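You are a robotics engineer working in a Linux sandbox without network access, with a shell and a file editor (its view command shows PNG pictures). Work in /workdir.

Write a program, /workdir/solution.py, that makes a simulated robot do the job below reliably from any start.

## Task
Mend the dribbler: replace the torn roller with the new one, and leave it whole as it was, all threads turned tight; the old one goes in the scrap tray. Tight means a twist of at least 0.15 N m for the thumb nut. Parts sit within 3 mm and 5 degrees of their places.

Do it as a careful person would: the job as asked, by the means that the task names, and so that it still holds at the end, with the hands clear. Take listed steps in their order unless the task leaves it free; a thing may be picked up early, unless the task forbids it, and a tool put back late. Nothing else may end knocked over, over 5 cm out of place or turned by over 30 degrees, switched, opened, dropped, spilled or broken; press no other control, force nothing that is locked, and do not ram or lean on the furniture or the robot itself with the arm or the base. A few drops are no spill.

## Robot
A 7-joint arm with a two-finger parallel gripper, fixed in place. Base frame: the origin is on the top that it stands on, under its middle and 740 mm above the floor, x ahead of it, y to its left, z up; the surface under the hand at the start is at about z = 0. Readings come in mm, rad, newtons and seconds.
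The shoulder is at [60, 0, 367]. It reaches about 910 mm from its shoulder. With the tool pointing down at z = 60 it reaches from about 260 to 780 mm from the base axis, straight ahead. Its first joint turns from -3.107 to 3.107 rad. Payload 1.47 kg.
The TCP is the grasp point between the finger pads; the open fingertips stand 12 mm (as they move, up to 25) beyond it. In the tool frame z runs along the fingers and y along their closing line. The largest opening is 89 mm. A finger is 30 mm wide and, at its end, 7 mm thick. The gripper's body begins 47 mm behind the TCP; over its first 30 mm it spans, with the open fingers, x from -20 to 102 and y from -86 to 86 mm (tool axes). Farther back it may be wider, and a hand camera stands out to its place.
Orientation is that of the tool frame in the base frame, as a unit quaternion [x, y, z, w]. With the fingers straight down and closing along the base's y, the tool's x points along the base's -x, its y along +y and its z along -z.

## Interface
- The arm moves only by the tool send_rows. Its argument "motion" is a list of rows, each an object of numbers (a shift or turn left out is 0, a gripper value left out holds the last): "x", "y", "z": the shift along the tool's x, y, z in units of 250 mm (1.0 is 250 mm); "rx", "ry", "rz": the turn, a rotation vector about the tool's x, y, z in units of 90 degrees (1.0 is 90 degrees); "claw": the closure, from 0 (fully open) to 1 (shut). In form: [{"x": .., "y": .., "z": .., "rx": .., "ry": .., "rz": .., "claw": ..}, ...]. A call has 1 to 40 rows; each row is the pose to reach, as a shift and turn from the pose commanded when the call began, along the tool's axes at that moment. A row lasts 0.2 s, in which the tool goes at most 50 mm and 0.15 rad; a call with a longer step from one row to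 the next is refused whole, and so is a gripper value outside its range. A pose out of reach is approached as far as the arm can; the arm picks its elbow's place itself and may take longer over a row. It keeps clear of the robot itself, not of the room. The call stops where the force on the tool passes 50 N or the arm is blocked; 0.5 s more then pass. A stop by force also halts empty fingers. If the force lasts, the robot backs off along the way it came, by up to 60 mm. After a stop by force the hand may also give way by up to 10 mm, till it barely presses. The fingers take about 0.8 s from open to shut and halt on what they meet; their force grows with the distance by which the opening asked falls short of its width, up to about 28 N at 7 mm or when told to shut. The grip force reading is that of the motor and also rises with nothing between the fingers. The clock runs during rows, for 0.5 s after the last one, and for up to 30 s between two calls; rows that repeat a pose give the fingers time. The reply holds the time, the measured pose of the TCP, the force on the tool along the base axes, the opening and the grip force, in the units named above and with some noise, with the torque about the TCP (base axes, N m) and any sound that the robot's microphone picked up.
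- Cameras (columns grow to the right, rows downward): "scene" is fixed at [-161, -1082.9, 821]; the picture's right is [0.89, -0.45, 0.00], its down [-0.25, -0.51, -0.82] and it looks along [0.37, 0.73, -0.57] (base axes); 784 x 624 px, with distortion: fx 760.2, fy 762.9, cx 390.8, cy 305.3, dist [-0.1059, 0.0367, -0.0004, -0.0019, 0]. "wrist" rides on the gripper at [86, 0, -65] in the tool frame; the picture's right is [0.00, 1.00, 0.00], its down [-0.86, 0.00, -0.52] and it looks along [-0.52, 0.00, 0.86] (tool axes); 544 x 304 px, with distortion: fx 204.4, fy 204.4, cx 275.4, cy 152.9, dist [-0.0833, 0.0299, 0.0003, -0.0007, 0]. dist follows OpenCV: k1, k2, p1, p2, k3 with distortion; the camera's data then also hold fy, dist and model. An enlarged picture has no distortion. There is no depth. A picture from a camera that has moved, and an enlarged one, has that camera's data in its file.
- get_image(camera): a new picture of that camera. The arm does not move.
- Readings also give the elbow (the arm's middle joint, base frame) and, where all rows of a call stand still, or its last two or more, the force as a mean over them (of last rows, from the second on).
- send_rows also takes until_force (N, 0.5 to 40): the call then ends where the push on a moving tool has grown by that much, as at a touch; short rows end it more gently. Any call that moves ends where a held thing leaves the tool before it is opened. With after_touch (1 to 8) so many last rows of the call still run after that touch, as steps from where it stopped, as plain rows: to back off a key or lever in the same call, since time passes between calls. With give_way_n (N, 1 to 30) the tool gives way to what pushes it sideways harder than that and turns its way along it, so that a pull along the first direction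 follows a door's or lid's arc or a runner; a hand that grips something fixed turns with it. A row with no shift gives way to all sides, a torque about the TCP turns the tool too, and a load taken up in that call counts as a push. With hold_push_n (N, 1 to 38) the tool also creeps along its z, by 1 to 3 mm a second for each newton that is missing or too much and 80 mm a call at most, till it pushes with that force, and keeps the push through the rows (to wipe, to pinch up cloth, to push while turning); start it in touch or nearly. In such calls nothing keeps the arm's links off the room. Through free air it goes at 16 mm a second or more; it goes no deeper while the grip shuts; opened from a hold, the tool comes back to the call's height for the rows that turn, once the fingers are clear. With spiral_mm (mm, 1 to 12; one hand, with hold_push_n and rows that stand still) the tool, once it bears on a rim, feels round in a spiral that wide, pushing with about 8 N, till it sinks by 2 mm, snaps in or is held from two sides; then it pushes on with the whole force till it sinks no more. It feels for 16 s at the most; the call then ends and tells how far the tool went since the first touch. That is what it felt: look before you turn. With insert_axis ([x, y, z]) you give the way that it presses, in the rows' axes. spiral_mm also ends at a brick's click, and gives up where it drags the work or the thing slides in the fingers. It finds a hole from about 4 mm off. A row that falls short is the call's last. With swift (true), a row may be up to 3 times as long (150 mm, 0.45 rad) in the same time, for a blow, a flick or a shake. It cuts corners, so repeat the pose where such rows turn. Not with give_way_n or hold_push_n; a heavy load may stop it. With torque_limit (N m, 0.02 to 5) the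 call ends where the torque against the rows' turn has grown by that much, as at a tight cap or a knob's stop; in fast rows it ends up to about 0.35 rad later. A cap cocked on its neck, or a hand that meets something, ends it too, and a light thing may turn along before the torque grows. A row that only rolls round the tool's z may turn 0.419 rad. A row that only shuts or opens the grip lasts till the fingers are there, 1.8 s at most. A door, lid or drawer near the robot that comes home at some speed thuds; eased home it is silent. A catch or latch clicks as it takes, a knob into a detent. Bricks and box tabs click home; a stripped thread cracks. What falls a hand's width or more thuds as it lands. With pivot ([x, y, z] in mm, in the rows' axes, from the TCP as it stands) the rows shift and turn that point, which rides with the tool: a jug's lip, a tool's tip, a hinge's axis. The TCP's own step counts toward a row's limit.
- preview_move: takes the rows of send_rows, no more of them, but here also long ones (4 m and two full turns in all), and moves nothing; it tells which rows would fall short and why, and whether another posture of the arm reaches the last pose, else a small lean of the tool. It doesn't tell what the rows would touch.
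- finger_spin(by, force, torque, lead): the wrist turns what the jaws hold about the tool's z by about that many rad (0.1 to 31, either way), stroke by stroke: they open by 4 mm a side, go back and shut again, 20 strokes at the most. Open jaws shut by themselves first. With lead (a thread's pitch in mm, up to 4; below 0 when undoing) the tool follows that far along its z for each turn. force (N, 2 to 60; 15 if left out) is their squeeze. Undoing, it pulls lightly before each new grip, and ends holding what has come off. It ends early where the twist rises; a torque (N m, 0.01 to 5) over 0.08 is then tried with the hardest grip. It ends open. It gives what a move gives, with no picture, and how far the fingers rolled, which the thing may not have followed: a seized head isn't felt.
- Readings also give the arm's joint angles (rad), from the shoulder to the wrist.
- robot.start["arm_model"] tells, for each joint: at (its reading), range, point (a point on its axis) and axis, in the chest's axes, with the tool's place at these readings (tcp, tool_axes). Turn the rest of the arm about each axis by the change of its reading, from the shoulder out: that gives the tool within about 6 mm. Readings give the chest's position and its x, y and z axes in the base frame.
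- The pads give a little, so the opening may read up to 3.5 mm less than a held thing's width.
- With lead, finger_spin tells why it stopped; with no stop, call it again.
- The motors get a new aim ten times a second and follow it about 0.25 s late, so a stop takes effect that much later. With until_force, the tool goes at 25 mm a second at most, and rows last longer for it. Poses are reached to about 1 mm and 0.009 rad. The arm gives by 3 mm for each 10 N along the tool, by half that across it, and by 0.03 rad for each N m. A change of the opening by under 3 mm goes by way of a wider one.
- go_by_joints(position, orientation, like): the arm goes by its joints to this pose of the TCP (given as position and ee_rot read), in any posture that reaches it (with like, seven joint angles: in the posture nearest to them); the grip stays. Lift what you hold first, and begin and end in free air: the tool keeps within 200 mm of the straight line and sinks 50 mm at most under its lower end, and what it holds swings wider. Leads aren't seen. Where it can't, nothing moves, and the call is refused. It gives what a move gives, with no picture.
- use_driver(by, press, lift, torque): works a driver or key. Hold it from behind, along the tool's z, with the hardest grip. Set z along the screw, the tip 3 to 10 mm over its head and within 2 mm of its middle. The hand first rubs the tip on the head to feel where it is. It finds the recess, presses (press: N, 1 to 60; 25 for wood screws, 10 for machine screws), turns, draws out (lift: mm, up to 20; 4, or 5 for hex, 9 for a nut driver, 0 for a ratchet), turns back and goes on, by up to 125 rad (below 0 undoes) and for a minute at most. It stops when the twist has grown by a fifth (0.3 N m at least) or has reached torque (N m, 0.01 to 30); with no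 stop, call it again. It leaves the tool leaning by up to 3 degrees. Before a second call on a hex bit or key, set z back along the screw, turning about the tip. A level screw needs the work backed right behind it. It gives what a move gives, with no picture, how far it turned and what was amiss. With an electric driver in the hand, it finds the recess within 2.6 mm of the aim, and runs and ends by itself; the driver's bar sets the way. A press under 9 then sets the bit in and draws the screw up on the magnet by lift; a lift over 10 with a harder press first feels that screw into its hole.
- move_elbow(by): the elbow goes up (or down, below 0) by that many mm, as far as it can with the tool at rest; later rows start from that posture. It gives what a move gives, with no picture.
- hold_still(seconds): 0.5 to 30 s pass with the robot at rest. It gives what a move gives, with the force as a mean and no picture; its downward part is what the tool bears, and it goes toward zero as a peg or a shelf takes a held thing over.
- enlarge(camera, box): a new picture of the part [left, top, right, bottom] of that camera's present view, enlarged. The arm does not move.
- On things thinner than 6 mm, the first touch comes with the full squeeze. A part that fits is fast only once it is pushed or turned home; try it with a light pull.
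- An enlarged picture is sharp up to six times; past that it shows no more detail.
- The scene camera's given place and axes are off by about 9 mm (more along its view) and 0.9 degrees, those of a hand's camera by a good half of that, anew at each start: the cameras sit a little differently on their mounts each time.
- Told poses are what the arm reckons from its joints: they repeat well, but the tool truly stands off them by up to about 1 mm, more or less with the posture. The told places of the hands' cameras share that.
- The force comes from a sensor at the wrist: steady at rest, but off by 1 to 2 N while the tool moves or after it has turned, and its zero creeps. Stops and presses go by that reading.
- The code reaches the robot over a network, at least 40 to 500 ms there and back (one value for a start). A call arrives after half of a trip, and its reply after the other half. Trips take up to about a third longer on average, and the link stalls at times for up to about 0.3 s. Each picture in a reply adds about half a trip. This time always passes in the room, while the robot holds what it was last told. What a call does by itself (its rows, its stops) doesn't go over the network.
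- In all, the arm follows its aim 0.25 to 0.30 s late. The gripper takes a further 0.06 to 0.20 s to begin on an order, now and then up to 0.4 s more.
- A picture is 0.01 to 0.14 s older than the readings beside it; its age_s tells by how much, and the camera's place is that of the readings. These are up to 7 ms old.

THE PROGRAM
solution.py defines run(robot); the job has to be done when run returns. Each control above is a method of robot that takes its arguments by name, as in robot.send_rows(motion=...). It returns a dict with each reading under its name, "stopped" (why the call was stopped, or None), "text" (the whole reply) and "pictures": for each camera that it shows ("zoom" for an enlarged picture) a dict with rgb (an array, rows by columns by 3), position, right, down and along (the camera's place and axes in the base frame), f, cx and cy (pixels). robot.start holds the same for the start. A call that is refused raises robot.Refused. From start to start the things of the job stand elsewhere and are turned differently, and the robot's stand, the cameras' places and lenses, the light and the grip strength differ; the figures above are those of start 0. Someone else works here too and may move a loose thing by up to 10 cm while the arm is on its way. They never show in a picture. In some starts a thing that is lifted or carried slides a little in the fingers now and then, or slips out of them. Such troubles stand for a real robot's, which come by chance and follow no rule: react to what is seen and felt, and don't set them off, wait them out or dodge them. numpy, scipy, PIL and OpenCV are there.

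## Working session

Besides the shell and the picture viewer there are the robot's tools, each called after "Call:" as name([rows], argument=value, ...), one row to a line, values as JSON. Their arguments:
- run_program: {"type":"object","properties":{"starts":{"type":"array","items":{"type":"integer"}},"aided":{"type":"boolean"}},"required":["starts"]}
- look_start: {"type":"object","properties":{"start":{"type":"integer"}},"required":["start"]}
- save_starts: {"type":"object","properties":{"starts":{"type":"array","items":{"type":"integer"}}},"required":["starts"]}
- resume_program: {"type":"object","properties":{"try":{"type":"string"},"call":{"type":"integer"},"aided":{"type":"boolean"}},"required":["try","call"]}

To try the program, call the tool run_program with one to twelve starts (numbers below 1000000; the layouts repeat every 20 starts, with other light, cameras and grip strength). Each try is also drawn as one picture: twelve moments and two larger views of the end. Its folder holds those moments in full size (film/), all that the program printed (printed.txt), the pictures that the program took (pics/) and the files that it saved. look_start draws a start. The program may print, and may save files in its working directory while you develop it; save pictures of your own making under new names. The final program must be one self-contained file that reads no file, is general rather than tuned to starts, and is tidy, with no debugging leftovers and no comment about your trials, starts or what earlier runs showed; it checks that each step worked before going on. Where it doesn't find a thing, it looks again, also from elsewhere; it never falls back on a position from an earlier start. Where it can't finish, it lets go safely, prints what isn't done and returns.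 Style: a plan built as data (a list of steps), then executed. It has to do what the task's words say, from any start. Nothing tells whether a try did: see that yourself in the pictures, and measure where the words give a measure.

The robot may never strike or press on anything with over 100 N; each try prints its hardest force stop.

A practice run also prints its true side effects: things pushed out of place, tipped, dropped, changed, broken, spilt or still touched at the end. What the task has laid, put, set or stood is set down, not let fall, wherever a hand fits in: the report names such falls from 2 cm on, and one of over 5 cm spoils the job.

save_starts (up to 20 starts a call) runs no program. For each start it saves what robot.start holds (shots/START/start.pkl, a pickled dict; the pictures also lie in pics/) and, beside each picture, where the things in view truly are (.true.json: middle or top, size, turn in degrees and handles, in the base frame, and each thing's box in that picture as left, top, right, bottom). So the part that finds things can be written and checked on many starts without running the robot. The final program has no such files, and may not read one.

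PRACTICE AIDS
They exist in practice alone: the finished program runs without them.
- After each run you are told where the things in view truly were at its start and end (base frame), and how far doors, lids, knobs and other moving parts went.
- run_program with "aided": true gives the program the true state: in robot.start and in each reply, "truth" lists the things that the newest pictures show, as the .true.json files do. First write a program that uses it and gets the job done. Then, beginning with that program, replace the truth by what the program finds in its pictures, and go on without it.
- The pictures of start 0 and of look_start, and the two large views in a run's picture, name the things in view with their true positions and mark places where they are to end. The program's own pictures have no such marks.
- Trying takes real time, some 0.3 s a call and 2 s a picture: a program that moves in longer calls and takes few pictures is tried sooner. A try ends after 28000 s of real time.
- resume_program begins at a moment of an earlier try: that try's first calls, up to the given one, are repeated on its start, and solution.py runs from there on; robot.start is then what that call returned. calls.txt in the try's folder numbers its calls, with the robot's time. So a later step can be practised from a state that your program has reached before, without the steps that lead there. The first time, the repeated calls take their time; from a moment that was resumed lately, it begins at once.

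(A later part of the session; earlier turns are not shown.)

```bash
cd /workdir; ls; wc -l sol_*.py bak/*.py; cat mk.sh; cat sol_vision.py
```

```text
__pycache__
ana.py
bak
devlog.py
ed.py
final.py
fix.pkl
gather.py
joints.py
leaf.py
leaf2.py
leaf3.py
lib0.py
mapchk.py
mk.sh
mont.py
moved.py
nutturn.py
pics
runs
shots
show.py
slides.py
slips.py
sol_job.py
sol_robot.py
sol_vision.py
solution.py
start0
t1.py
t2.py
t3.py
t4.py
t5.py
t6.py
t7.py
tab.py
vis0.py
vis1.py
   563 sol_job.py
   284 sol_robot.py
   287 sol_vision.py
  1100 bak/final_017.py
   563 bak/sol_job.py
   284 bak/sol_robot.py
   253 bak/sol_vision.py
  3334 total
cat sol_vision.py sol_robot.py sol_job.py > final.py
if [ "$1" = final ]; then cp final.py solution.py; else cat final.py devlog.py > solution.py; fi
python3 -c "import solution"; wc -l final.py
"""Mend the dribbler: take it apart, scrap the torn roller, fit the new one, build it up again.

Lengths are in mm and angles in rad, in the base frame. A part's place is the foot of its bore.
"""
from collections import namedtuple
from dataclasses import dataclass, replace
from itertools import cycle

import cv2
import numpy as np
from scipy import ndimage
from scipy.optimize import least_squares, minimize
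from scipy.spatial.transform import Rotation

UP = np.array([0.0, 0.0, 1.0])
FLAT = np.array([1.0, 1.0, 0.0])

Pose = namedtuple("Pose", "place yaw")
Sighting = namedtuple("Sighting", "place yaw score")


class Failure(Exception):
    """A step did not work."""


class Missing(Failure):
    """A thing is not where it was looked for."""


# ---------------------------------------------------------------- geometry

def wrap(angle):
    return (angle + np.pi) % (2 * np.pi) - np.pi


def heading(yaw):
    return np.array([np.cos(yaw), np.sin(yaw), 0.0])


def bearing(vector):
    return np.arctan2(vector[1], vector[0])


def apart(a, b):
    """Distance over the table."""
    return np.linalg.norm((a - b) * FLAT, axis=-1)


def turned(yaw):
    return Rotation.from_rotvec(yaw * UP).as_matrix()


def tool_axes(yaw, lean=0.0):
    """Fingers down with the camera's side toward yaw; lean tips them toward that side."""
    return turned(yaw) @ np.diag([1.0, -1.0, -1.0]) @ Rotation.from_rotvec([0, lean, 0]).as_matrix()


def within(points, pose, half):
    """Whether points lie over a rectangle of the given half sides."""
    return np.all(abs((points - pose.place) @ turned(pose.yaw))[..., :2] < half, axis=-1)


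def grid(centre, reach, step):
    """A level square of points around the centre."""
    ticks = np.arange(-(reach // step), reach // step + 1) * step
    x, y = np.meshgrid(ticks, ticks, indexing="ij")
    return centre + np.stack([x, y, 0 * x], axis=-1)


# An outline is a list of points on a thing's edges, each with the edge's direction and a bulge:
# the flank of a cylinder is given by its axis, and appears that far to the side.

def arc(radius, z, count, x=0.0, span=2 * np.pi):
    a = (np.arange(count) + 0.5 - count / 2) * span / count
    return np.c_[x + radius * np.cos(a), radius * np.sin(a), z + 0 * a, -np.sin(a), np.cos(a), 0 * a, 0 * a]


def line(start, end, count=16, bulge=0.0):
    start, way = np.array(start, float), np.subtract(end, start)
    along = (np.arange(count)[:, None] + 0.5) / count
    return np.c_[start + along * way, np.tile([*way / np.linalg.norm(way), bulge], (count, 1))]


def rectangle(half_x, half_y, z, corner, x=0.0):
    a, b = half_x - corner, half_y - corner
    return np.vstack([line([x - a, s * half_y, z], [x + a, s * half_y, z]) for s in (1, -1)]
                     + [line([x + s * half_x, -b, z], [x + s * half_x, b, z]) for s in (1, -1)])


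def tipped(outline, angle, lift):
    """An outline turned about y, so that its x side goes down, and raised."""
    turn = Rotation.from_rotvec([0, angle, 0]).as_matrix()
    return np.c_[outline[:, :3] @ turn.T + lift * UP, outline[:, 3:6] @ turn.T, outline[:, 6]]


def lying(*pieces):
    """Cylinders on one level axis, each given by its radius and the x of its ends."""
    edges = []
    for radius, start, end in pieces:
        edges += [arc(radius, -x, int(radius * 1.5), span=2.2) for x in (start, end)]
        edges += [line([0, 0, -start], [0, 0, -end], int(end - start), side * radius) for side in (1, -1)]
    return tipped(np.vstack(edges), -np.pi / 2, max(pieces)[0])


# ---------------------------------------------------------------- the things of the job

@dataclass(frozen=True, eq=False)
class Part:
    """A part, or the shape that it has when it lies the wrong way up."""
    name: str
    outline: np.ndarray
    colour: str
    width: float            # between the fingers
    height: float
    hang: float             # the TCP's height over the part's foot in an upright grip
    seat: tuple             # its place on the dribbler: along from the shaft, and height
    length: float = 0.0     # how far it runs toward its yaw, unless it is round
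    corner_at: float = 0.0  # where the corners of slanted fingers go, toward its yaw
    turn: float = np.pi / 2  # the turn that takes it toward upright


STUD = 48.0                 # from the shaft to the stud
PIN_TOP = 104.0             # height of the shaft and the stud
PITCH = 0.8
THREAD = 4.8                # the nut's way down the stud
BUSH = np.vstack([arc(10, 15, 32), arc(7.3, 15, 24), arc(3.2, 15, 24)])
SLAB = np.vstack([arc(2.8, 0, 24, STUD), arc(12.5, 0, 20, STUD, np.pi)]
                 + [line([12, y, 0], [STUD, y, 0]) for y in (12.5, -12.5)])
UNDERSIDE = np.vstack([SLAB, arc(3.2, 0, 24), arc(-12.5, 0, 20, span=np.pi)])
ROLLER_END = np.vstack([arc(10, 54, 32), arc(5.7, 56, 24), arc(3.15, 56, 24)])

NUT = Part("thumb nut", np.vstack([arc(11.7, 16, 48), arc(2.75, 16, 24)]),
           "red", width=24, height=16, hang=29.5, seat=(STUD, 96))
PLATE = Part("side plate", np.vstack([BUSH, tipped(SLAB, 0, 5)]),
             "pale", width=20, height=15, hang=31, seat=(0, 91), length=STUD)
GEAR = Part("drive gear", np.vstack([arc(18.9, 8.5, 40), arc(7.5, 13, 20), arc(3.2, 13, 24)]),
            "pale", width=37, height=13, hang=24.5, seat=(0, 77))
TORN = Part("torn roller", ROLLER_END, "pale", width=20, height=56, hang=59, seat=(0, 21))
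NEW = Part("new roller", ROLLER_END, "blue", width=20, height=56, hang=59, seat=(0, 21))

# The other ways in which a part can lie. One on its side has its foot toward its yaw.
FALLEN = {
    NUT: [replace(NUT, outline=np.vstack([arc(11.7, 10, 40), arc(6, 16, 24), arc(2.75, 16, 24)]),
                  hang=25.5, corner_at=2),
          replace(NUT, outline=lying((11.7, -5, 5), (6, 5, 11)), height=24, length=6)],
    GEAR: [replace(GEAR, outline=np.vstack([arc(18.9, 13, 48), arc(3.2, 13, 24)]), corner_at=3),
           replace(GEAR, outline=lying((18.9, -4, 4.5), (7.5, -8.5, -4)), height=38, hang=33, length=1, corner_at=-3)],
    PLATE: [replace(PLATE, outline=tipped(UNDERSIDE, slope, lift), width=25, hang=27, corner_at=8, turn=1.92)
            for slope, lift in ((0, 15), (0.19, 16.5))],
    **{roller: [replace(roller, outline=lying((10, -16, 36)), height=20, hang=26, length=30, corner_at=4)]
       for roller in (TORN, NEW)},
}

BOARD_HALF, BOARD_TOP = (75, 50), 11.5
BOARD = rectangle(*BOARD_HALF, BOARD_TOP, 6, x=25 - STUD)    # around the stud's foot
TRAY_HALF, TRAY_FLOOR, TRAY_RIM = (66, 56), 4.0, 30.0
TRAY = rectangle(*TRAY_HALF, TRAY_RIM, 16)
LEAFLET_HALF, LEAFLET_DEPTH, LEAFLET_TOP = 213, 193, np.array([0, 153, 263])     # from its lower edge's middle
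LEAFLET = np.vstack([line([-LEAFLET_HALF, 0, 0], [LEAFLET_HALF, 0, 0], 32)]
                    + [line([x, 0, 0], LEAFLET_TOP + [x, 0, 0], 24) for x in (-LEAFLET_HALF, LEAFLET_HALF)])


def board_of(dribbler):
    return Pose(dribbler.place + 25 * heading(dribbler.yaw), dribbler.yaw)


# ---------------------------------------------------------------- pictures

def camera_axes(picture):
    return np.array([picture["right"], picture["down"], picture["along"]], float)


class View:
    """A picture with its camera.

    The correction is a shift and a turn of the camera in its own axes, then a shift in the base frame.
    """

    def __init__(self, picture, correction):
        axes = camera_axes(picture)
        self.picture = picture
        self.position = picture["position"] + correction[:3] @ axes + correction[6:]
        self.axes = Rotation.from_rotvec(correction[3:6]).as_matrix() @ axes
        self.focal = np.array([picture["f"], picture.get("fy", picture["f"])])
        self.centre = np.array([picture["cx"], picture["cy"]])
        self.distortion = picture.get("dist", np.zeros(5))
        self.size = np.array(picture["rgb"].shape[1::-1])

    def project(self, points):
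        local = (points - self.position) @ self.axes.T
        depth = np.maximum(local[..., 2], 1e-3)
        x, y = np.clip(local[..., 0] / depth, -3, 3), np.clip(local[..., 1] / depth, -3, 3)
        k1, k2, p1, p2, k3 = self.distortion
        r = x * x + y * y
        bent = [x * k + 2 * p1 * x * y + p2 * (r + 2 * x * x), y * k + p1 * (r + 2 * y * y) + 2 * p2 * x * y]
        return np.stack(bent, axis=-1) * self.focal + self.centre

    def scale(self, point):
        """Pixels per mm at a point."""
        return self.focal[0] / max((point - self.position) @ self.axes[2], 50.0)

    def shows(self, points):
        pixels = self.project(points)
        return np.all((pixels > 1) & (pixels < self.size - 2), axis=-1)

    def sample(self, image, points):
        """The image's values where a two-dimensional array of points appears."""
        pixels = self.project(points).astype(np.float32)
        return cv2.remap(image.astype(np.float32, copy=False), pixels[..., 0], pixels[..., 1], cv2.INTER_LINEAR)

    def coloured(self, colour):
        """Mask of a colour, judged against the dark grey table that fills the picture's darker part."""
        rgb = cv2.GaussianBlur(self.picture["rgb"].astype(np.float32), (0, 0), 0.8) + 5
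        level = rgb.max(axis=2)
        table = np.median(rgb[level <= np.percentile(level, 45)], axis=0)
        r, g, b = np.moveaxis(rgb * table.mean() / table, 2, 0)
        return {"red": (r - g > 0.2 * r + 8) & (g - b < 0.45 * (r - g)),
                "blue": b - r > 0.3 * b + 8,
                "pale": level > 1.2 * table.max()}[colour]

    def edges(self, blur, power=1.0):
        """Edge directions as doubled angles; with power 1 all clear edges count alike."""
        image = cv2.GaussianBlur(np.sqrt(self.picture["rgb"].astype(np.float32) + 8), (0, 0), max(blur, 1.0))
        gx, gy = cv2.Sobel(image, -1, 1, 0), cv2.Sobel(image, -1, 0, 1)
        energy = (gx * gx + gy * gy).sum(axis=2)
        doubled = np.dstack([(gx * gx - gy * gy).sum(axis=2), (2 * gx * gy).sum(axis=2)])
        return (doubled / ((energy + 9 * np.median(energy) + 1e-4) ** power)[..., None]).astype(np.float32)

    def agreement(self, edges, outline, places, axes):
        """How well the outline lies on the picture's edges at each of the places."""
        points, ways = outline[:, :3] @ axes.T, outline[:, 3:6] @ axes.T
        aside = np.cross(ways, places.mean(axis=0) + points - self.position)
        points = points + outline[:, 6:] * aside / np.linalg.norm(aside, axis=1, keepdims=True)
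        scores = []
        for batch in np.array_split(places, len(places) // 4000 + 1):
            spots = batch[:, None] + points
            way = self.project(spots + 0.1 * ways) - self.project(spots)
            angle = 2 * np.arctan2(way[..., 1], way[..., 0])
            found = self.sample(edges, spots)
            scores.append(-(found[..., 0] * np.cos(angle) + found[..., 1] * np.sin(angle)).mean(axis=1))
        return np.concatenate(scores)

    def guesses(self, outline, places, yaws, blur, count):
        """The best few poses of an outline that lie well apart."""
        if not len(places):
            return []
        edges = self.edges(blur)
        scores = np.array([self.agreement(edges, outline, places, turned(yaw)) for yaw in yaws])
        best, found = scores.max(axis=0), []
        while len(found) < count and best.max() > 0:
            i = best.argmax()
            found.append(Sighting(places[i], yaws[scores[:, i].argmax()], best[i]))
            best[apart(places, places[i]) < 20] = 0
        return found

    def match(self, outline, near, reach, yaws=(0.0,), step=0.8):
        """The outline's best pose within reach of a place, at that place's height."""
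        blur = 0.55 * step * self.scale(near + outline[:, :3].mean(axis=0))
        first = self.guesses(outline, grid(near, reach, step).reshape(-1, 3), yaws, blur, 1)
        if not first:
            return Sighting(near, yaws[0], 0.0)
        sharp = self.edges(blur * 2 / 3, 0.7)

        def pose(x):
            return first[0].place + [x[0], x[1], 0], first[0].yaw + (x[2] / 30 if len(x) > 2 else 0)

        def misfit(x):
            place, yaw = pose(x)
            return -self.agreement(sharp, outline, place[None], turned(yaw))[0]

        place, yaw = pose(descend(misfit, 2 if len(yaws) == 1 else 3, step / 2))
        return Sighting(place, yaw, self.agreement(self.edges(blur), outline, place[None], turned(yaw))[0])

    def spot(self, outline, colour, height, centre, reach, step, yaws=(0.0,), count=1):
        """Guesses for a thing that shows a colour at a height over its place."""
        places = grid(centre, reach, step)
        mask = ndimage.binary_dilation(self.coloured(colour), iterations=2)
        places = places[self.sample(mask, places + height * UP) > 0.5]
        return self.guesses(outline, places, yaws, 0.5 * step * self.scale(centre), count)


def descend(cost, count, step):
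    """The nearest minimum of a cost of some numbers, starting from zero."""
    simplex = np.vstack([np.zeros(count), step * np.eye(count)])
    return minimize(cost, simplex[0], method="Nelder-Mead",
                    options=dict(initial_simplex=simplex, xatol=0.02, fatol=1e-3)).x
```

```bash
cd /workdir; cat sol_robot.py
```

```text
# ---------------------------------------------------------------- the arm

class Arm:
    """Moves the tool to poses given as position, yaw and lean, and watches what it holds."""

    FULL_OPENING = 88.9

    def __init__(self, robot):
        self.robot = robot
        self.model = {key: np.array(value) for key, value in robot.start["arm_model"].items()}
        self.chest = np.array(robot.start["chest position"]), np.array(robot.start["chest axes"]).T
        self.shoulder = (self.chest[0] + self.chest[1] @ self.model["point"][0]) * FLAT
        self.held_width = None
        self.read(robot.start)

    def read(self, reply, aim=None):
        """Take in a reply. Without an aim, the commanded pose is the measured one."""
        self.position = np.array(reply["position"], float)
        self.axes = Rotation.from_quat(reply["ee_rot"]).as_matrix()
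        self.joints = np.array(reply["joint angles"])
        self.opening = reply["grip_width"]
        self.aim = aim or (self.position, self.axes)
        if self.held_width and abs(self.opening - self.held_width) > 4:
            self.held_width = None
            raise Failure("the part slipped out of the fingers")

    @property
    def yaw(self):
        return bearing(self.aim[1][:, 1]) + np.pi / 2

    @property
    def lean(self):
        return np.arcsin(self.aim[1][2, 0])

    def outward(self, position):
        """The yaw that has the camera on the far side, with the wrist in mid range."""
        return bearing(position - self.shoulder)

    def radius(self, position):
        return apart(position, self.shoulder)

    def forward(self, joints):
        model = self.model
        axes = model["axis"] / np.linalg.norm(model["axis"], axis=1)[:, None]
        turn, shift = np.eye(3), np.zeros(3)
        for step, point in zip(Rotation.from_rotvec(axes * (joints - model["at"])[:, None]).as_matrix(),
                               model["point"]):
            shift, turn = shift + turn @ (point - step @ point), turn @ step
        origin, chest = self.chest
        return origin + chest @ (turn @ model["tcp"] + shift), chest @ turn @ model["tool_axes"].T

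    def posture(self, position, yaw, lean=0.0):
        """Joint angles with the elbow upright for a pose, and whether they reach it."""
        axes, (low, high) = tool_axes(yaw, lean), self.model["range"].T

        def miss(joints):
            at, facing = self.forward(joints)
            return np.r_[at - position, 200 * Rotation.from_matrix(facing @ axes.T).as_rotvec(), 3 * joints[2]]

        outward = self.outward(position)
        first = np.clip([outward, 0.3, 0, 1.7, 0, 1.2, wrap(outward - yaw)], low + 0.01, high - 0.01)
        result = least_squares(miss, first, bounds=(low, high))
        return result.x, np.linalg.norm(result.fun[:6]) < 1

    def swing(self, position, yaw):
        """Go by the joints into the plain posture for an upright pose."""
        axes = tool_axes(yaw)
        reply = self.robot.go_by_joints(position=position.tolist(),
                                        orientation=Rotation.from_matrix(axes).as_quat().tolist(),
                                        like=self.posture(position, yaw)[0].tolist())
        self.read(reply, None if reply["stopped"] else (position, axes))

    def send(self, poses, opening=None, **options):
        """Run through poses; tell whether a stop that the options ask for ended the call."""
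        origin, axes = self.aim
        rows = []
        for position, facing in poses:
            shift = axes.T @ (position - origin) / 250
            turn = Rotation.from_matrix(axes.T @ facing).as_rotvec() / (np.pi / 2)
            rows.append(dict(zip(("x", "y", "z", "rx", "ry", "rz"), map(float, np.r_[shift, turn]))))
            if opening is not None:
                rows[-1]["claw"] = float(np.clip(1 - opening / self.FULL_OPENING, 0, 1))
        return self.send_rows(rows, poses[-1], **options)

    def send_rows(self, rows, end, **options):
        origin = self.aim[0]
        reply = self.robot.send_rows(motion=rows, **options)
        stop, short = reply["stopped"] or "", "out of reach" in reply["text"]
        if "as far along as the tool got" in reply["text"]:
            way = (end[0] - origin) / max(np.linalg.norm(end[0] - origin), 1e-6)
            end = origin + way * (way @ (reply["position"] - origin)), end[1]
        elif stop or short or "hold_push_n" in options:
            end = None
        self.read(reply, end)
        if short:
            raise Failure("a pose is out of reach")
        if stop and not (options and ("asked" in stop or "hold_push_n" in options)):
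            raise Failure(f"the arm was stopped: {stop}")
        return bool(stop)

    def route(self, position, yaw=None, lean=None, step=40.0):
        """Poses on a straight line, turning the way round that keeps the wrist within its range."""
        origin, turn = self.aim[0], 0.0
        if yaw is not None:
            outward = self.outward(origin)
            twist = self.joints[6] + wrap(outward - self.yaw - self.joints[6])
            turn = wrap(self.outward(position) - outward) + twist - wrap(self.outward(position) - yaw)
        tip = 0.0 if lean is None else lean - self.lean
        count = int(np.ceil(max(np.linalg.norm(position - origin) / step, np.hypot(turn, tip) / 0.13, 1)))
        return [(origin + t * (position - origin), tool_axes(self.yaw + t * turn, self.lean + t * tip))
                for t in np.arange(1, count + 1) / count]

    def move(self, position, yaw=None, lean=None, opening=None, step=40.0, **options):
        poses = self.route(position, yaw, lean, step)
        size = 40 if yaw is None else 20        # keeps the turn of one call under half a round
        return any(self.send(poses[i:i + size], opening, **options) for i in range(0, len(poses), size))

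    def shift(self, way, **options):
        return self.move(self.aim[0] + way, **options)

    def to_height(self, z, **options):
        return self.move(self.aim[0] * FLAT + z * UP, **options)

    def feel_to(self, z, force):
        """Go slowly to a height; tell whether something was touched on the way."""
        return self.to_height(z, step=4, until_force=force)

    def roll(self, angle, step=0.41, **options):
        """Roll about the fingers' axis; above zero is the way that tightens."""
        count = max(int(np.ceil(abs(angle) / step)), 1)
        rows = [{"rz": float(angle * (i + 1) / count / (np.pi / 2))} for i in range(count)]
        return self.send_rows(rows, (self.aim[0], self.aim[1] @ turned(angle)), **options)

    def wind_to(self, wrist):
        self.roll(wrist - self.joints[6])

    def open(self, width):
        self.held_width = None
        self.send([self.aim], width)

    def rest(self):
        self.send([self.aim])

    def grip(self, width):
        self.send([self.aim], 0)
        if abs(self.opening - width) > 2.5:
            raise Failure(f"the fingers closed to {self.opening:.0f} mm instead of {width:.0f} mm")
        self.held_width = width


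# ---------------------------------------------------------------- the cameras

class Eyes:
    def __init__(self, robot, arm):
        self.robot, self.arm = robot, arm
        self.lenses = robot.start["pictures"]
        self.start = arm.position, arm.axes
        self.corrections = {"wrist": np.zeros(9), "scene": np.zeros(9)}

    def look(self, camera="wrist"):
        return View(self.robot.get_image(camera=camera)["pictures"][camera], self.corrections[camera])

    def zoom(self, point, radius, camera="wrist"):
        """An enlarged picture of what lies within a radius of a point."""
        wide = View(self.lenses[camera], self.corrections[camera])
        if camera == "wrist":
            point = self.start[0] + self.start[1] @ self.arm.axes.T @ (point - self.arm.position)
        half = wide.size / wide.size[1] * np.clip(radius * wide.scale(point), wide.size[1] / 12, wide.size[1] / 2)
        centre = np.clip(wide.project(point), half, wide.size - half)
        box = [int(round(edge)) for edge in (*(centre - half), *(centre + half))]
        return View(self.robot.enlarge(camera=camera, box=box)["pictures"]["zoom"], self.corrections[camera])

    def tie_to_arm(self, shots):
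        """Find how the wrist camera's told place stands off the arm's readings, from shots at several yaws."""
        rows = np.vstack([np.c_[axes, np.eye(3, 2)] for _, _, axes in shots])
        offsets = np.concatenate([picture["position"] - position for picture, position, _ in shots])
        self.corrections["wrist"][6:8] = -np.linalg.lstsq(rows, offsets, rcond=None)[0][3:]

    def calibrate(self, pictures, dribbler):
        """Fit the wrist camera's mount and the dribbler's pose to pictures of the nut and the bush."""
        def view(picture, x):
            return View(picture, np.r_[x[:6], self.corrections["wrist"][6:]])

        def marks(x):
            return np.array([[*x[6:8], 0]]) + [STUD * heading(x[8]) + (NUT.seat[1] + NUT.height) * UP,
                                               (PLATE.seat[1] + PLATE.height) * UP]

        def misses(x):
            out = [0.2 * x[:6] / [4, 4, 8, 0.008, 0.008, 0.008]]
            for picture, index, pixel in seen:
                camera, mark = view(picture, x), marks(x)[index]
                out.append((camera.project(mark) - pixel) / camera.scale(mark))
            return np.concatenate(out)

        x = np.r_[self.corrections["wrist"][:6], dribbler.place[:2], dribbler.yaw]
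        for reach in (14, 5):
            seen = []
            for picture in pictures:
                for index, (outline, top) in enumerate(((NUT.outline, NUT.height), (BUSH, PLATE.height))):
                    found = view(picture, x).match(outline, marks(x)[index] - top * UP, reach)
                    if found.score > 0.35:
                        seen.append((picture, index, view(picture, x).project(found.place + top * UP)))
            x = least_squares(misses, x, loss="soft_l1", f_scale=0.3,
                              x_scale=[1, 1, 1, 0.005, 0.005, 0.005, 1, 1, 0.02]).x
        agreeing = np.sum(np.linalg.norm(misses(x)[6:].reshape(-1, 2), axis=1) < 0.8)
        if agreeing < 2 * len(pictures) - len(pictures) // 3:
            raise Failure("the views of the dribbler do not agree")
        self.corrections["wrist"][:6] = x[:6]
        return Pose(np.r_[x[6:8], 0.0], x[8])


# ---------------------------------------------------------------- room on the table

class Table:
    """Heights of what stands around the dribbler, on a grid."""

    CELL, REACH = 4.0, 480.0
    LEVELS = np.arange(4.5, 280, 8)

    def __init__(self, views, dribbler):
        self.points = grid(dribbler.place, self.REACH, self.CELL)
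        board = board_of(dribbler)
        self.seen, busy = np.zeros((2, *self.points.shape[:2]), bool)
        for view in views:
            shown = view.shows(self.points)
            rgb = cv2.GaussianBlur(view.sample(view.picture["rgb"], self.points), (0, 0), 0.8) + 10
            level, warmth = rgb.max(axis=2), np.log(rgb[..., 0] / rgb[..., 2])
            near = shown & (apart(self.points, dribbler.place) < 230)
            bare = near & (level < np.median(level[near]))
            other = (abs(warmth - np.median(warmth[bare])) > 0.17) | (level > 2 * np.median(level[bare]))
            loose = view.sample(view.coloured("red") | view.coloured("blue"), self.points) > 0.3
            busy |= shown & other & ~ndimage.binary_dilation(loose, iterations=3)
            self.seen |= shown
        busy &= ~within(self.points, board, np.add(BOARD_HALF, 20))
        busy = ndimage.binary_opening(busy, iterations=1)
        busy = ndimage.binary_fill_holes(busy | ndimage.binary_closing(busy, iterations=6))
        # Unknown things are taken to rise from their edges; only the leaflet is tall.
        self.fixed = 1.8 * self.distances(~busy)
        leaflet = max((view.match(LEAFLET, board.place + turned(board.yaw) @ [0, 160, 0], 200,
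                                  board.yaw + np.radians(np.arange(-30, 31, 2.5)), step=8) for view in views),
                      key=lambda found: found.score)
        if leaflet.score > 0.4:
            along, back, _ = np.moveaxis((self.points - leaflet.place) @ turned(leaflet.yaw), 2, 0)
            under = (abs(along) < LEAFLET_HALF + 5) & (back > -5) & (back < LEAFLET_DEPTH + 5)
            face = LEAFLET_TOP[2] * np.minimum((back + 8) / LEAFLET_TOP[1], 1)
            self.fixed = np.maximum(np.minimum(self.fixed, 25), face * under)
        for pose, half, height in ((board, BOARD_HALF, BOARD_TOP), (board, (42, 18), NUT.seat[1] + NUT.height),
                                   (Pose(np.array([0.0, 43, 0]), 0.0), (142, 177), 102)):    # the robot's stand
            self.fixed = np.maximum(self.fixed, height * within(self.points, pose, half))

    def avoid(self, place):
        self.seen &= apart(self.points, place) > 25

    def heights(self, tray, parts):
        """The map with the tray and the loose parts in it."""
        rim = within(self.points, tray, TRAY_HALF) & ~within(self.points, tray, np.subtract(TRAY_HALF, 8))
        heights = np.maximum.reduce([self.fixed, TRAY_RIM * rim, TRAY_FLOOR * within(self.points, tray, TRAY_HALF)])
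        for part, pose in parts.items():
            middle = Pose(pose.place + part.length / 2 * heading(pose.yaw), pose.yaw)
            covered = within(self.points, middle, ((part.width + part.length) / 2, part.width / 2))
            heights = np.maximum(heights, (pose.place[2] + part.height) * covered)
        return heights

    def distances(self, blocked):
        return self.CELL * ndimage.distance_transform_edt(~blocked)

    def hand_room(self, heights, poses, opening):
        """For each pose of the tool, how far the hand stays from everything."""
        gap = opening / 2
        sections = ((22, -15, 15, gap + 8), (0, -15, 15, gap + 20), (-20, -20, 20, gap + 42),
                    (-47, -40, 40, gap + 42), (-47, 0, 105, 28), (-95, -85, 105, 60), (-200, -60, 60, 60))
        hand = np.array([(x, y, z) for z, back, front, side in sections
                         for x in np.linspace(back, front, 12) for y in np.linspace(-side, side, 12)])
        free = np.array([self.distances(heights > level) for level in self.LEVELS])
        room = []
        for position, axes in poses:
            points = position + hand @ axes.T
            layers = np.maximum(np.searchsorted(self.LEVELS, points[:, 2]) - 1, 0)
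            cells = (points - self.points[0, 0])[:, :2] / self.CELL
            gaps = ndimage.map_coordinates(free, [layers, *cells.T], order=1, mode="nearest")
            room.append(gaps.min() - 100 * np.mean(gaps < 1))
        return np.array(room)
```

```bash
cd /workdir; cat -n sol_job.py | sed -n 1,330p
```

```text
     1	
     2	
     3	# ---------------------------------------------------------------- the job
     4	
     5	SURVEY = 400.0              # the TCP's height for wide views, well over the leaflet
     6	HIGH = 345.0                # the TCP's height for passing the leaflet
     7	CLEAR = 130.0               # what travels stays this high, over the dribbler
     8	PADS = 16.0                 # from the TCP to the middle of the closed pads
     9	CAMERA = (86.0, 0.0, -65.0)  # the wrist camera in the tool frame
    10	SEEN = 0.5                  # least agreement of an outline with a picture
    11	TIGHT = 0.22                # N m to reach on the nut, safely over the 0.15 asked
    12	ALL_ROUND = np.radians(np.arange(0, 360, 6))
    13	
    14	# A held part, its foot in the tool frame, its yaw less the tool's, and the tool's lean that has it upright.
    15	Hold = namedtuple("Hold", "part offset turn lean")
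    16	
    17	
    18	def grip_position(part, pose, yaw, lean):
    19	    """The TCP's place that has the middle of the pads on a part."""
    20	    pads = pose.place + part.grip_at * heading(pose.yaw) + (part.hang - PADS) * UP
    21	    return pads - PADS * tool_axes(yaw, lean)[:, 2]
    22	
    23	
    24	class Job:
    25	    def __init__(self, robot):
    26	        self.arm = Arm(robot)
    27	        self.eyes = Eyes(robot, self.arm)
    28	        self.overviews = []
    29	        self.sides = cycle((0.0, 0.7, -0.7))        # each new try at measuring looks from other sides
    30	        self.regrip = False                         # the present grip has proved bad
    31	        self.dribbler = self.table = self.tray = self.hold = None
    32	        self.loose = {}                             # parts off the dribbler, where they were last known
    33	        self.mounted = {NUT, PLATE, GEAR, TORN}
    34	
    35	    # ---- places
    36	
    37	    def seat(self, part):
    38	        along, height = part.seat
    39	        return Pose(self.dribbler.place + along * heading(self.dribbler.yaw) + height * UP, self.dribbler.yaw)
    40	
    41	    def middle(self):
    42	        return self.dribbler.place + STUD / 2 * heading(self.dribbler.yaw)
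    43	
    44	    def along(self, pose):
    45	        """Of the two tool yaws along a pose's direction, the one that suits the wrist."""
    46	        return pose.yaw + np.pi * (np.cos(pose.yaw - self.arm.outward(pose.place)) < 0)
    47	
    48	    def in_tray(self, place):
    49	        return within(place, self.tray, np.subtract(TRAY_HALF, 5))
    50	
    51	    def support(self, place):
    52	        """The height of what a part would stand on at a place."""
    53	        if within(place, board_of(self.dribbler), BOARD_HALF):
    54	            return BOARD_TOP
    55	        return TRAY_FLOOR if self.in_tray(place) else 0.0
    56	
    57	    def heights(self, without=None):
    58	        return self.table.heights(self.tray, {p: pose for p, pose in self.loose.items() if p is not without})
    59	
    60	    def free_spot(self, part):
    61	        """A bare place near the dribbler with room for the hand."""
    62	        table, heights = self.table, self.heights(part)
    63	        low, tall = table.distances((heights > 3) | ~table.seen), table.distances(heights > 70)
    64	        radius = self.arm.radius(table.points)
    65	        merit = np.minimum(np.minimum(low / 70, tall / 120), 1) - apart(table.points, self.middle()) / 2000
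    66	        merit[(radius < 290) | (radius > 600) | (low < 45)] = -np.inf
    67	        if np.isinf(merit.max()):
    68	            raise Failure("there is no free place on the table")
    69	        return table.points.reshape(-1, 3)[merit.argmax()]
    70	
    71	    def roomiest_yaw(self, part, pose):
    72	        """The tool's yaw with the most room, and the least twist of the wrist, for a part at a pose."""
    73	        outward = self.arm.outward(pose.place)
    74	        yaws = pose.yaw + np.array([0, np.pi]) if part.length else outward + np.arange(-2.7, 2.71, 0.15)
    75	        poses = [(grip_position(part, pose, yaw, 0.0), tool_axes(yaw)) for yaw in yaws]
    76	        room = self.table.hand_room(self.heights(part), poses, part.width + 16)
    77	        return yaws[np.argmax(np.minimum(room, 25) - 3 * abs(wrap(yaws - outward)))]
    78	
    79	    def lean_for(self, position, yaw):
    80	        """The least lean that reaches a position and the air over it."""
    81	        beyond = position + 12 * heading(self.arm.outward(position))
    82	        for lean in (0.0, 0.25, 0.5, 0.75):
    83	            if all(self.arm.posture(beyond + rise * UP, yaw, lean)[1] for rise in (0, CLEAR)):
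    84	                return lean
    85	        raise Failure("the part is out of reach")
    86	
    87	    # ---- moving about
    88	
    89	    def travel(self, position, yaw, lean=0.0, opening=None):
    90	        """Go over everything to above a position."""
    91	        arm = self.arm
    92	        height = CLEAR + (self.hold.part.hang if self.hold else 25)
    93	        if arm.aim[0][2] < height - 1:
    94	            arm.to_height(height)
    95	        goal = position * FLAT + max(height, position[2]) * UP
    96	        if self.table and self.table.hand_room(self.table.fixed, arm.route(goal, yaw, lean), 40).min() < 25:
    97	            arm.to_height(HIGH)
    98	            arm.move(goal * FLAT + HIGH * UP, yaw, lean)
    99	        arm.move(goal, yaw, lean, opening)
   100	
   101	    def view_from_above(self, place, height, twist=0.0):
   102	        """Bring the wrist camera high over a place, as far as the arm easily reaches."""
   103	        arm, outward = self.arm, self.arm.outward(place)
   104	        radius = np.clip(arm.radius(place), 260, 600)
   105	        self.travel(arm.shoulder + radius * heading(outward) + height * UP, outward + twist,
   106	                    np.clip((arm.radius(place) - radius) / 400, 0, 0.5))
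   107	        return self.eyes.look()
   108	
   109	    # ---- finding things
   110	
   111	    def find_dribbler(self):
   112	        arm = self.arm
   113	        arm.to_height(SURVEY)
   114	        for camera, twist in (("scene", None), ("wrist", None), ("wrist", 0.0), ("scene", None),
   115	                              ("wrist", 1.6), ("wrist", -1.6)):
   116	            if twist is not None:
   117	                arm.swing(arm.aim[0], arm.outward(arm.position) + twist)
   118	            view = self.eyes.look(camera)
   119	            for guess in view.spot(BOARD, "red", 108, arm.shoulder, 750, 5, ALL_ROUND, 8):
   120	                board = guess.place + BOARD[None, :, :3] * [0.8, 0.8, 1] @ turned(guess.yaw).T
   121	                if guess.score < 0.4 or view.sample(view.coloured("red"), board).mean() > 0.3:
   122	                    continue
   123	                self.dribbler = self.confirm_dribbler(guess.place, camera)
   124	                if self.dribbler:
   125	                    return
   126	        raise Failure("the dribbler is not in sight")
   127	
   128	    def confirm_dribbler(self, stud, camera):
   129	        """The dribbler's pose, if a close picture shows the nut there and the bush beside it."""
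   130	        view = self.eyes.zoom(stud + 105 * UP, 75, camera)
   131	        nut = view.match(NUT.outline, stud * FLAT + NUT.seat[1] * UP, 20)
   132	        places = grid(nut.place * FLAT + PLATE.seat[1] * UP, STUD + 5, 0.8)
   133	        places = places[abs(apart(places, nut.place) - STUD) < 5]
   134	        for bush in view.guesses(BUSH, places, [0.0], 0.45 * view.scale(nut.place), 1):
   135	            if min(nut.score, bush.score) > 0.35 and nut.score + bush.score > 0.85:
   136	                return Pose(bush.place * FLAT, bearing(nut.place - bush.place))
   137	        return None
   138	
   139	    def measure_dribbler(self):
   140	        """View the dribbler from all sides, which also shows how the wrist camera truly sits."""
   141	        arm, eyes, side = self.arm, self.eyes, next(self.sides)
   142	        over, outward = self.middle() + SURVEY * UP, arm.outward(self.middle())
   143	        arm.to_height(SURVEY)
   144	        arm.swing(over, outward)
   145	        self.overviews = [eyes.look()]
   146	        arm.move(over, outward, 0.5)
   147	        self.overviews.append(eyes.look())
   148	        for twist in (side, 1.6 + side, -1.6 + side):
   149	            arm.move(over, outward + twist, 0.0)
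   150	            guesses = eyes.look().spot(BOARD, "red", 108, self.seat(NUT).place * FLAT, 70, 3,
   151	                                       self.dribbler.yaw + np.radians(np.arange(-24, 25, 4)))
   152	            seen = guesses and self.confirm_dribbler(guesses[0].place, "wrist")
   153	            if seen:
   154	                break
   155	        else:
   156	            raise Failure("the dribbler is not under the hand")
   157	        self.dribbler = seen
   158	        middle, outward, shots = self.middle(), arm.outward(self.middle()) + side, []
   159	        for height, twist, radius in ((260, 0, 58), (170, 2.0, 46), (170, 0, 46), (170, -2.0, 46)):
   160	            arm.move(middle + height * UP - 10 * heading(outward + twist), outward + twist, 0.0, opening=50)
   161	            arm.rest()
   162	            shots.append((eyes.zoom(self.middle() + 108 * UP, radius).picture, arm.position, arm.axes))
   163	            if len(shots) == 1:
   164	                self.dribbler = eyes.calibrate([shots[0][0]], self.dribbler)
   165	        eyes.tie_to_arm(shots)
   166	        self.dribbler = eyes.calibrate([shot[0] for shot in shots], self.dribbler)
   167	
   168	    def survey(self):
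   169	        """Map the table, and find the tray and the new roller before anything is undone."""
   170	        views = [View(view.picture, self.eyes.corrections["wrist"]) for view in self.overviews]
   171	        self.table = Table(views, self.dribbler)
   172	        self.tray = self.search(self.tray_in, "scrap tray", self.middle(), views)
   173	        self.loose[NEW] = self.search(lambda view, camera: self.part_in(view, camera, NEW, self.middle(), 480),
   174	                                      NEW.name, self.middle(), [])
   175	
   176	    def search(self, finder, name, around, views):
   177	        """Try a finder on the given views, then on new ones from several places."""
   178	        def more():
   179	            for view in views:
   180	                yield view, "wrist"
   181	            yield self.view_from_above(around, 300), "wrist"
   182	            yield self.eyes.look("scene"), "scene"
   183	            for twist in (1.7, -1.7):
   184	                yield self.view_from_above(around, SURVEY, twist), "wrist"
   185	                yield self.eyes.look("scene"), "scene"
   186	
   187	        for view, camera in more():
   188	            found = finder(view, camera)
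   189	            if found:
   190	                return Pose(found.place, found.yaw)
   191	        raise Missing(f"the {name} is not in sight")
   192	
   193	    def tray_in(self, view, camera):
   194	        for guess in view.spot(TRAY, "red", 10, self.middle(), 480, 5, ALL_ROUND[:30], 3):
   195	            floor = guess.place + grid(10 * UP, 40, 8) @ turned(guess.yaw).T
   196	            if guess.score > 0.35 and view.sample(view.coloured("red"), floor).mean() > 0.6:
   197	                return view.match(TRAY, guess.place, 6, guess.yaw + np.radians([-4, 0, 4]), step=2)
   198	        return None
   199	
   200	    def part_in(self, view, camera, part, around, reach):
   201	        """Pick likely places of a standing part from a wide view and check each in a close one."""
   202	        yaws = ALL_ROUND[::2] if part.length else [0.0]
   203	        for guess in view.spot(part.outline, part.colour, part.height, around * FLAT, reach, 2, yaws, 8):
   204	            ray = guess.place + part.height * UP - view.position
   205	            for level in (BOARD_TOP, TRAY_FLOOR, 0.0):
   206	                place = guess.place + ray * level / ray[2]
   207	                if self.support(place) == level:
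   208	                    break
   209	            found = self.sight(part, Pose(place, guess.yaw), 12, camera)
   210	            if found and not (part is TORN and NEW in self.loose and apart(found.place, self.loose[NEW].place) < 15):
   211	                return found
   212	        return None
   213	
   214	    def sight(self, part, pose, reach, camera="wrist"):
   215	        """The part's pose in a close picture, if it stands within reach of the given one."""
   216	        middle = pose.place + part.length / 2 * heading(pose.yaw) + part.height * UP
   217	        view = self.eyes.zoom(middle, (part.width + part.length) / 2 + reach + 4, camera)
   218	        yaws = pose.yaw + np.radians(np.arange(-12, 13, 3) if part.length else [0])
   219	        found = view.match(part.outline, pose.place, reach, yaws)
   220	        return found if found.score > (SEEN if part is not GEAR else 0.8 * SEEN) else None
   221	
   222	    # ---- taking and leaving parts
   223	
   224	    def grip_turn(self, part, pose):
   225	        """Yaw and lean of the tool for gripping a loose part."""
   226	        outward = self.arm.outward(pose.place)
   227	        lean = 0.0 if part.length else self.lean_for(pose.place + part.hang * UP, outward)
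   228	        return (outward if lean else self.roomiest_yaw(part, pose)), lean
   229	
   230	    def approach(self, part):
   231	        """Come down to just over a loose part, following it by sight; returns where to grip it."""
   232	        arm = self.arm
   233	        for _ in range(4):
   234	            pose = self.loose[part]
   235	            yaw, lean = self.grip_turn(part, pose)
   236	            self.travel(grip_position(part, pose, yaw, lean), yaw, lean, part.width + 16)
   237	            for reach in (25, 6):
   238	                found = self.sight(part, self.loose[part], reach)
   239	                if not found or apart(found.place, pose.place) > 12:
   240	                    break
   241	                self.loose[part] = Pose(found.place, found.yaw)
   242	                position = grip_position(part, found, yaw + found.yaw - pose.yaw, lean)
   243	                arm.move(position * FLAT + (pose.place[2] + part.height + 42) * UP, yaw + found.yaw - pose.yaw)
   244	            else:
   245	                return position
   246	            self.loose[part] = Pose(found.place, found.yaw) if found else self.search(
   247	                lambda view, camera: self.part_in(view, camera, part, pose.place, 260), part.name, pose.place, [])
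   248	        raise Missing(f"the {part.name} does not stay in place")
   249	
   250	    def close_on(self, part, level):
   251	        if self.arm.feel_to(level, 8) and self.arm.position[2] > level + 3:
   252	            raise Failure(f"the fingers met something on their way down to the {part.name}")
   253	        self.arm.grip(part.width)
   254	
   255	    def grip_mounted(self, part):
   256	        seat = self.seat(part)
   257	        position = grip_position(part, seat, seat.yaw, 0.0)
   258	        self.travel(position, self.along(seat), 0.0, part.width + 16)
   259	        self.arm.to_height(seat.place[2] + part.height + 36)
   260	        self.close_on(part, position[2])
   261	        return seat
   262	
   263	    def grip_loose(self, part):
   264	        self.close_on(part, self.approach(part)[2])
   265	        return self.sight(part, self.loose[part], 4) or self.loose[part]
   266	
   267	    def take(self, part):
   268	        """Grip a part, on the dribbler or off it, and lift it clear."""
   269	        if self.hold:
   270	            return
   271	        try:
   272	            pose = self.grip_mounted(part) if part in self.mounted else self.grip_loose(part)
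   273	        except Failure as trouble:
   274	            # A part that is not on its pin is on the table, and the other way round.
   275	            if part in self.mounted or isinstance(trouble, Missing):
   276	                self.loose.setdefault(part, Pose(self.arm.position * FLAT, self.arm.yaw))
   277	                self.mounted ^= {part}
   278	            raise
   279	        self.lift(part, pose)
   280	
   281	    def lift(self, part, pose):
   282	        arm = self.arm
   283	        self.hold = Hold(part, arm.axes.T @ (pose.place - arm.position), pose.yaw - arm.yaw, arm.lean)
   284	        self.regrip = False
   285	        if part in self.mounted:
   286	            if arm.to_height(PIN_TOP + 4 + part.hang, step=5, until_force=15):
   287	                self.hold = None
   288	                raise Failure(f"the {part.name} does not come off")
   289	            self.mounted.remove(part)
   290	        self.loose.pop(part, None)
   291	        arm.to_height(CLEAR + part.hang)
   292	
   293	    def tool_for(self, place):
   294	        """Where the tool, turned as it is now, has the held part's foot at a place."""
   295	        return place - self.arm.aim[1] @ self.hold.offset
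   296	
   297	    def set_down(self, place, yaw, tilt=0.0):
   298	        """Stand the held part on what is at a place, and let go."""
   299	        arm, (part, offset, turn, lean) = self.arm, self.hold
   300	        self.travel(place - tool_axes(yaw, lean + tilt) @ offset, yaw, lean + tilt)
   301	        level = self.tool_for(place)[2]
   302	        arm.to_height(level + 35)
   303	        if not arm.feel_to(place[2] + 15, 4) or arm.position[2] > level + 12:
   304	            self.table.avoid(place)
   305	            raise Failure(f"the {part.name} did not come to rest at the expected height")
   306	        self.loose[part] = Pose(place, arm.yaw + turn)
   307	        self.hold = None
   308	        arm.open(part.width + 16)
   309	        arm.to_height(place[2] + part.height + 50)
   310	
   311	    def park(self, part):
   312	        """Take a part and stand it on a free place."""
   313	        self.take(part)
   314	        spot, lean = self.free_spot(part), self.hold.lean
   315	        if part.length:
   316	            yaw = self.along(Pose(spot, self.dribbler.yaw))
   317	            spot = spot - part.length / 2 * heading(yaw + self.hold.turn)
   318	        else:
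   319	            yaw = self.arm.outward(spot) if lean > 0.1 else self.roomiest_yaw(part, Pose(spot, 0.0))
   320	        self.set_down(spot, yaw)
   321	        found = self.sight(part, self.loose[part], 16)
   322	        if not found:
   323	            raise Failure(f"the {part.name} is not standing where it was put")
   324	        self.loose[part] = Pose(found.place, found.yaw)
   325	
   326	    def scrap(self, part):
   327	        """Stand a part in the tray."""
   328	        arm = self.arm
   329	        self.take(part)
   330	        self.tray = self.search(self.tray_in, "scrap tray", self.tray.place, [])
```

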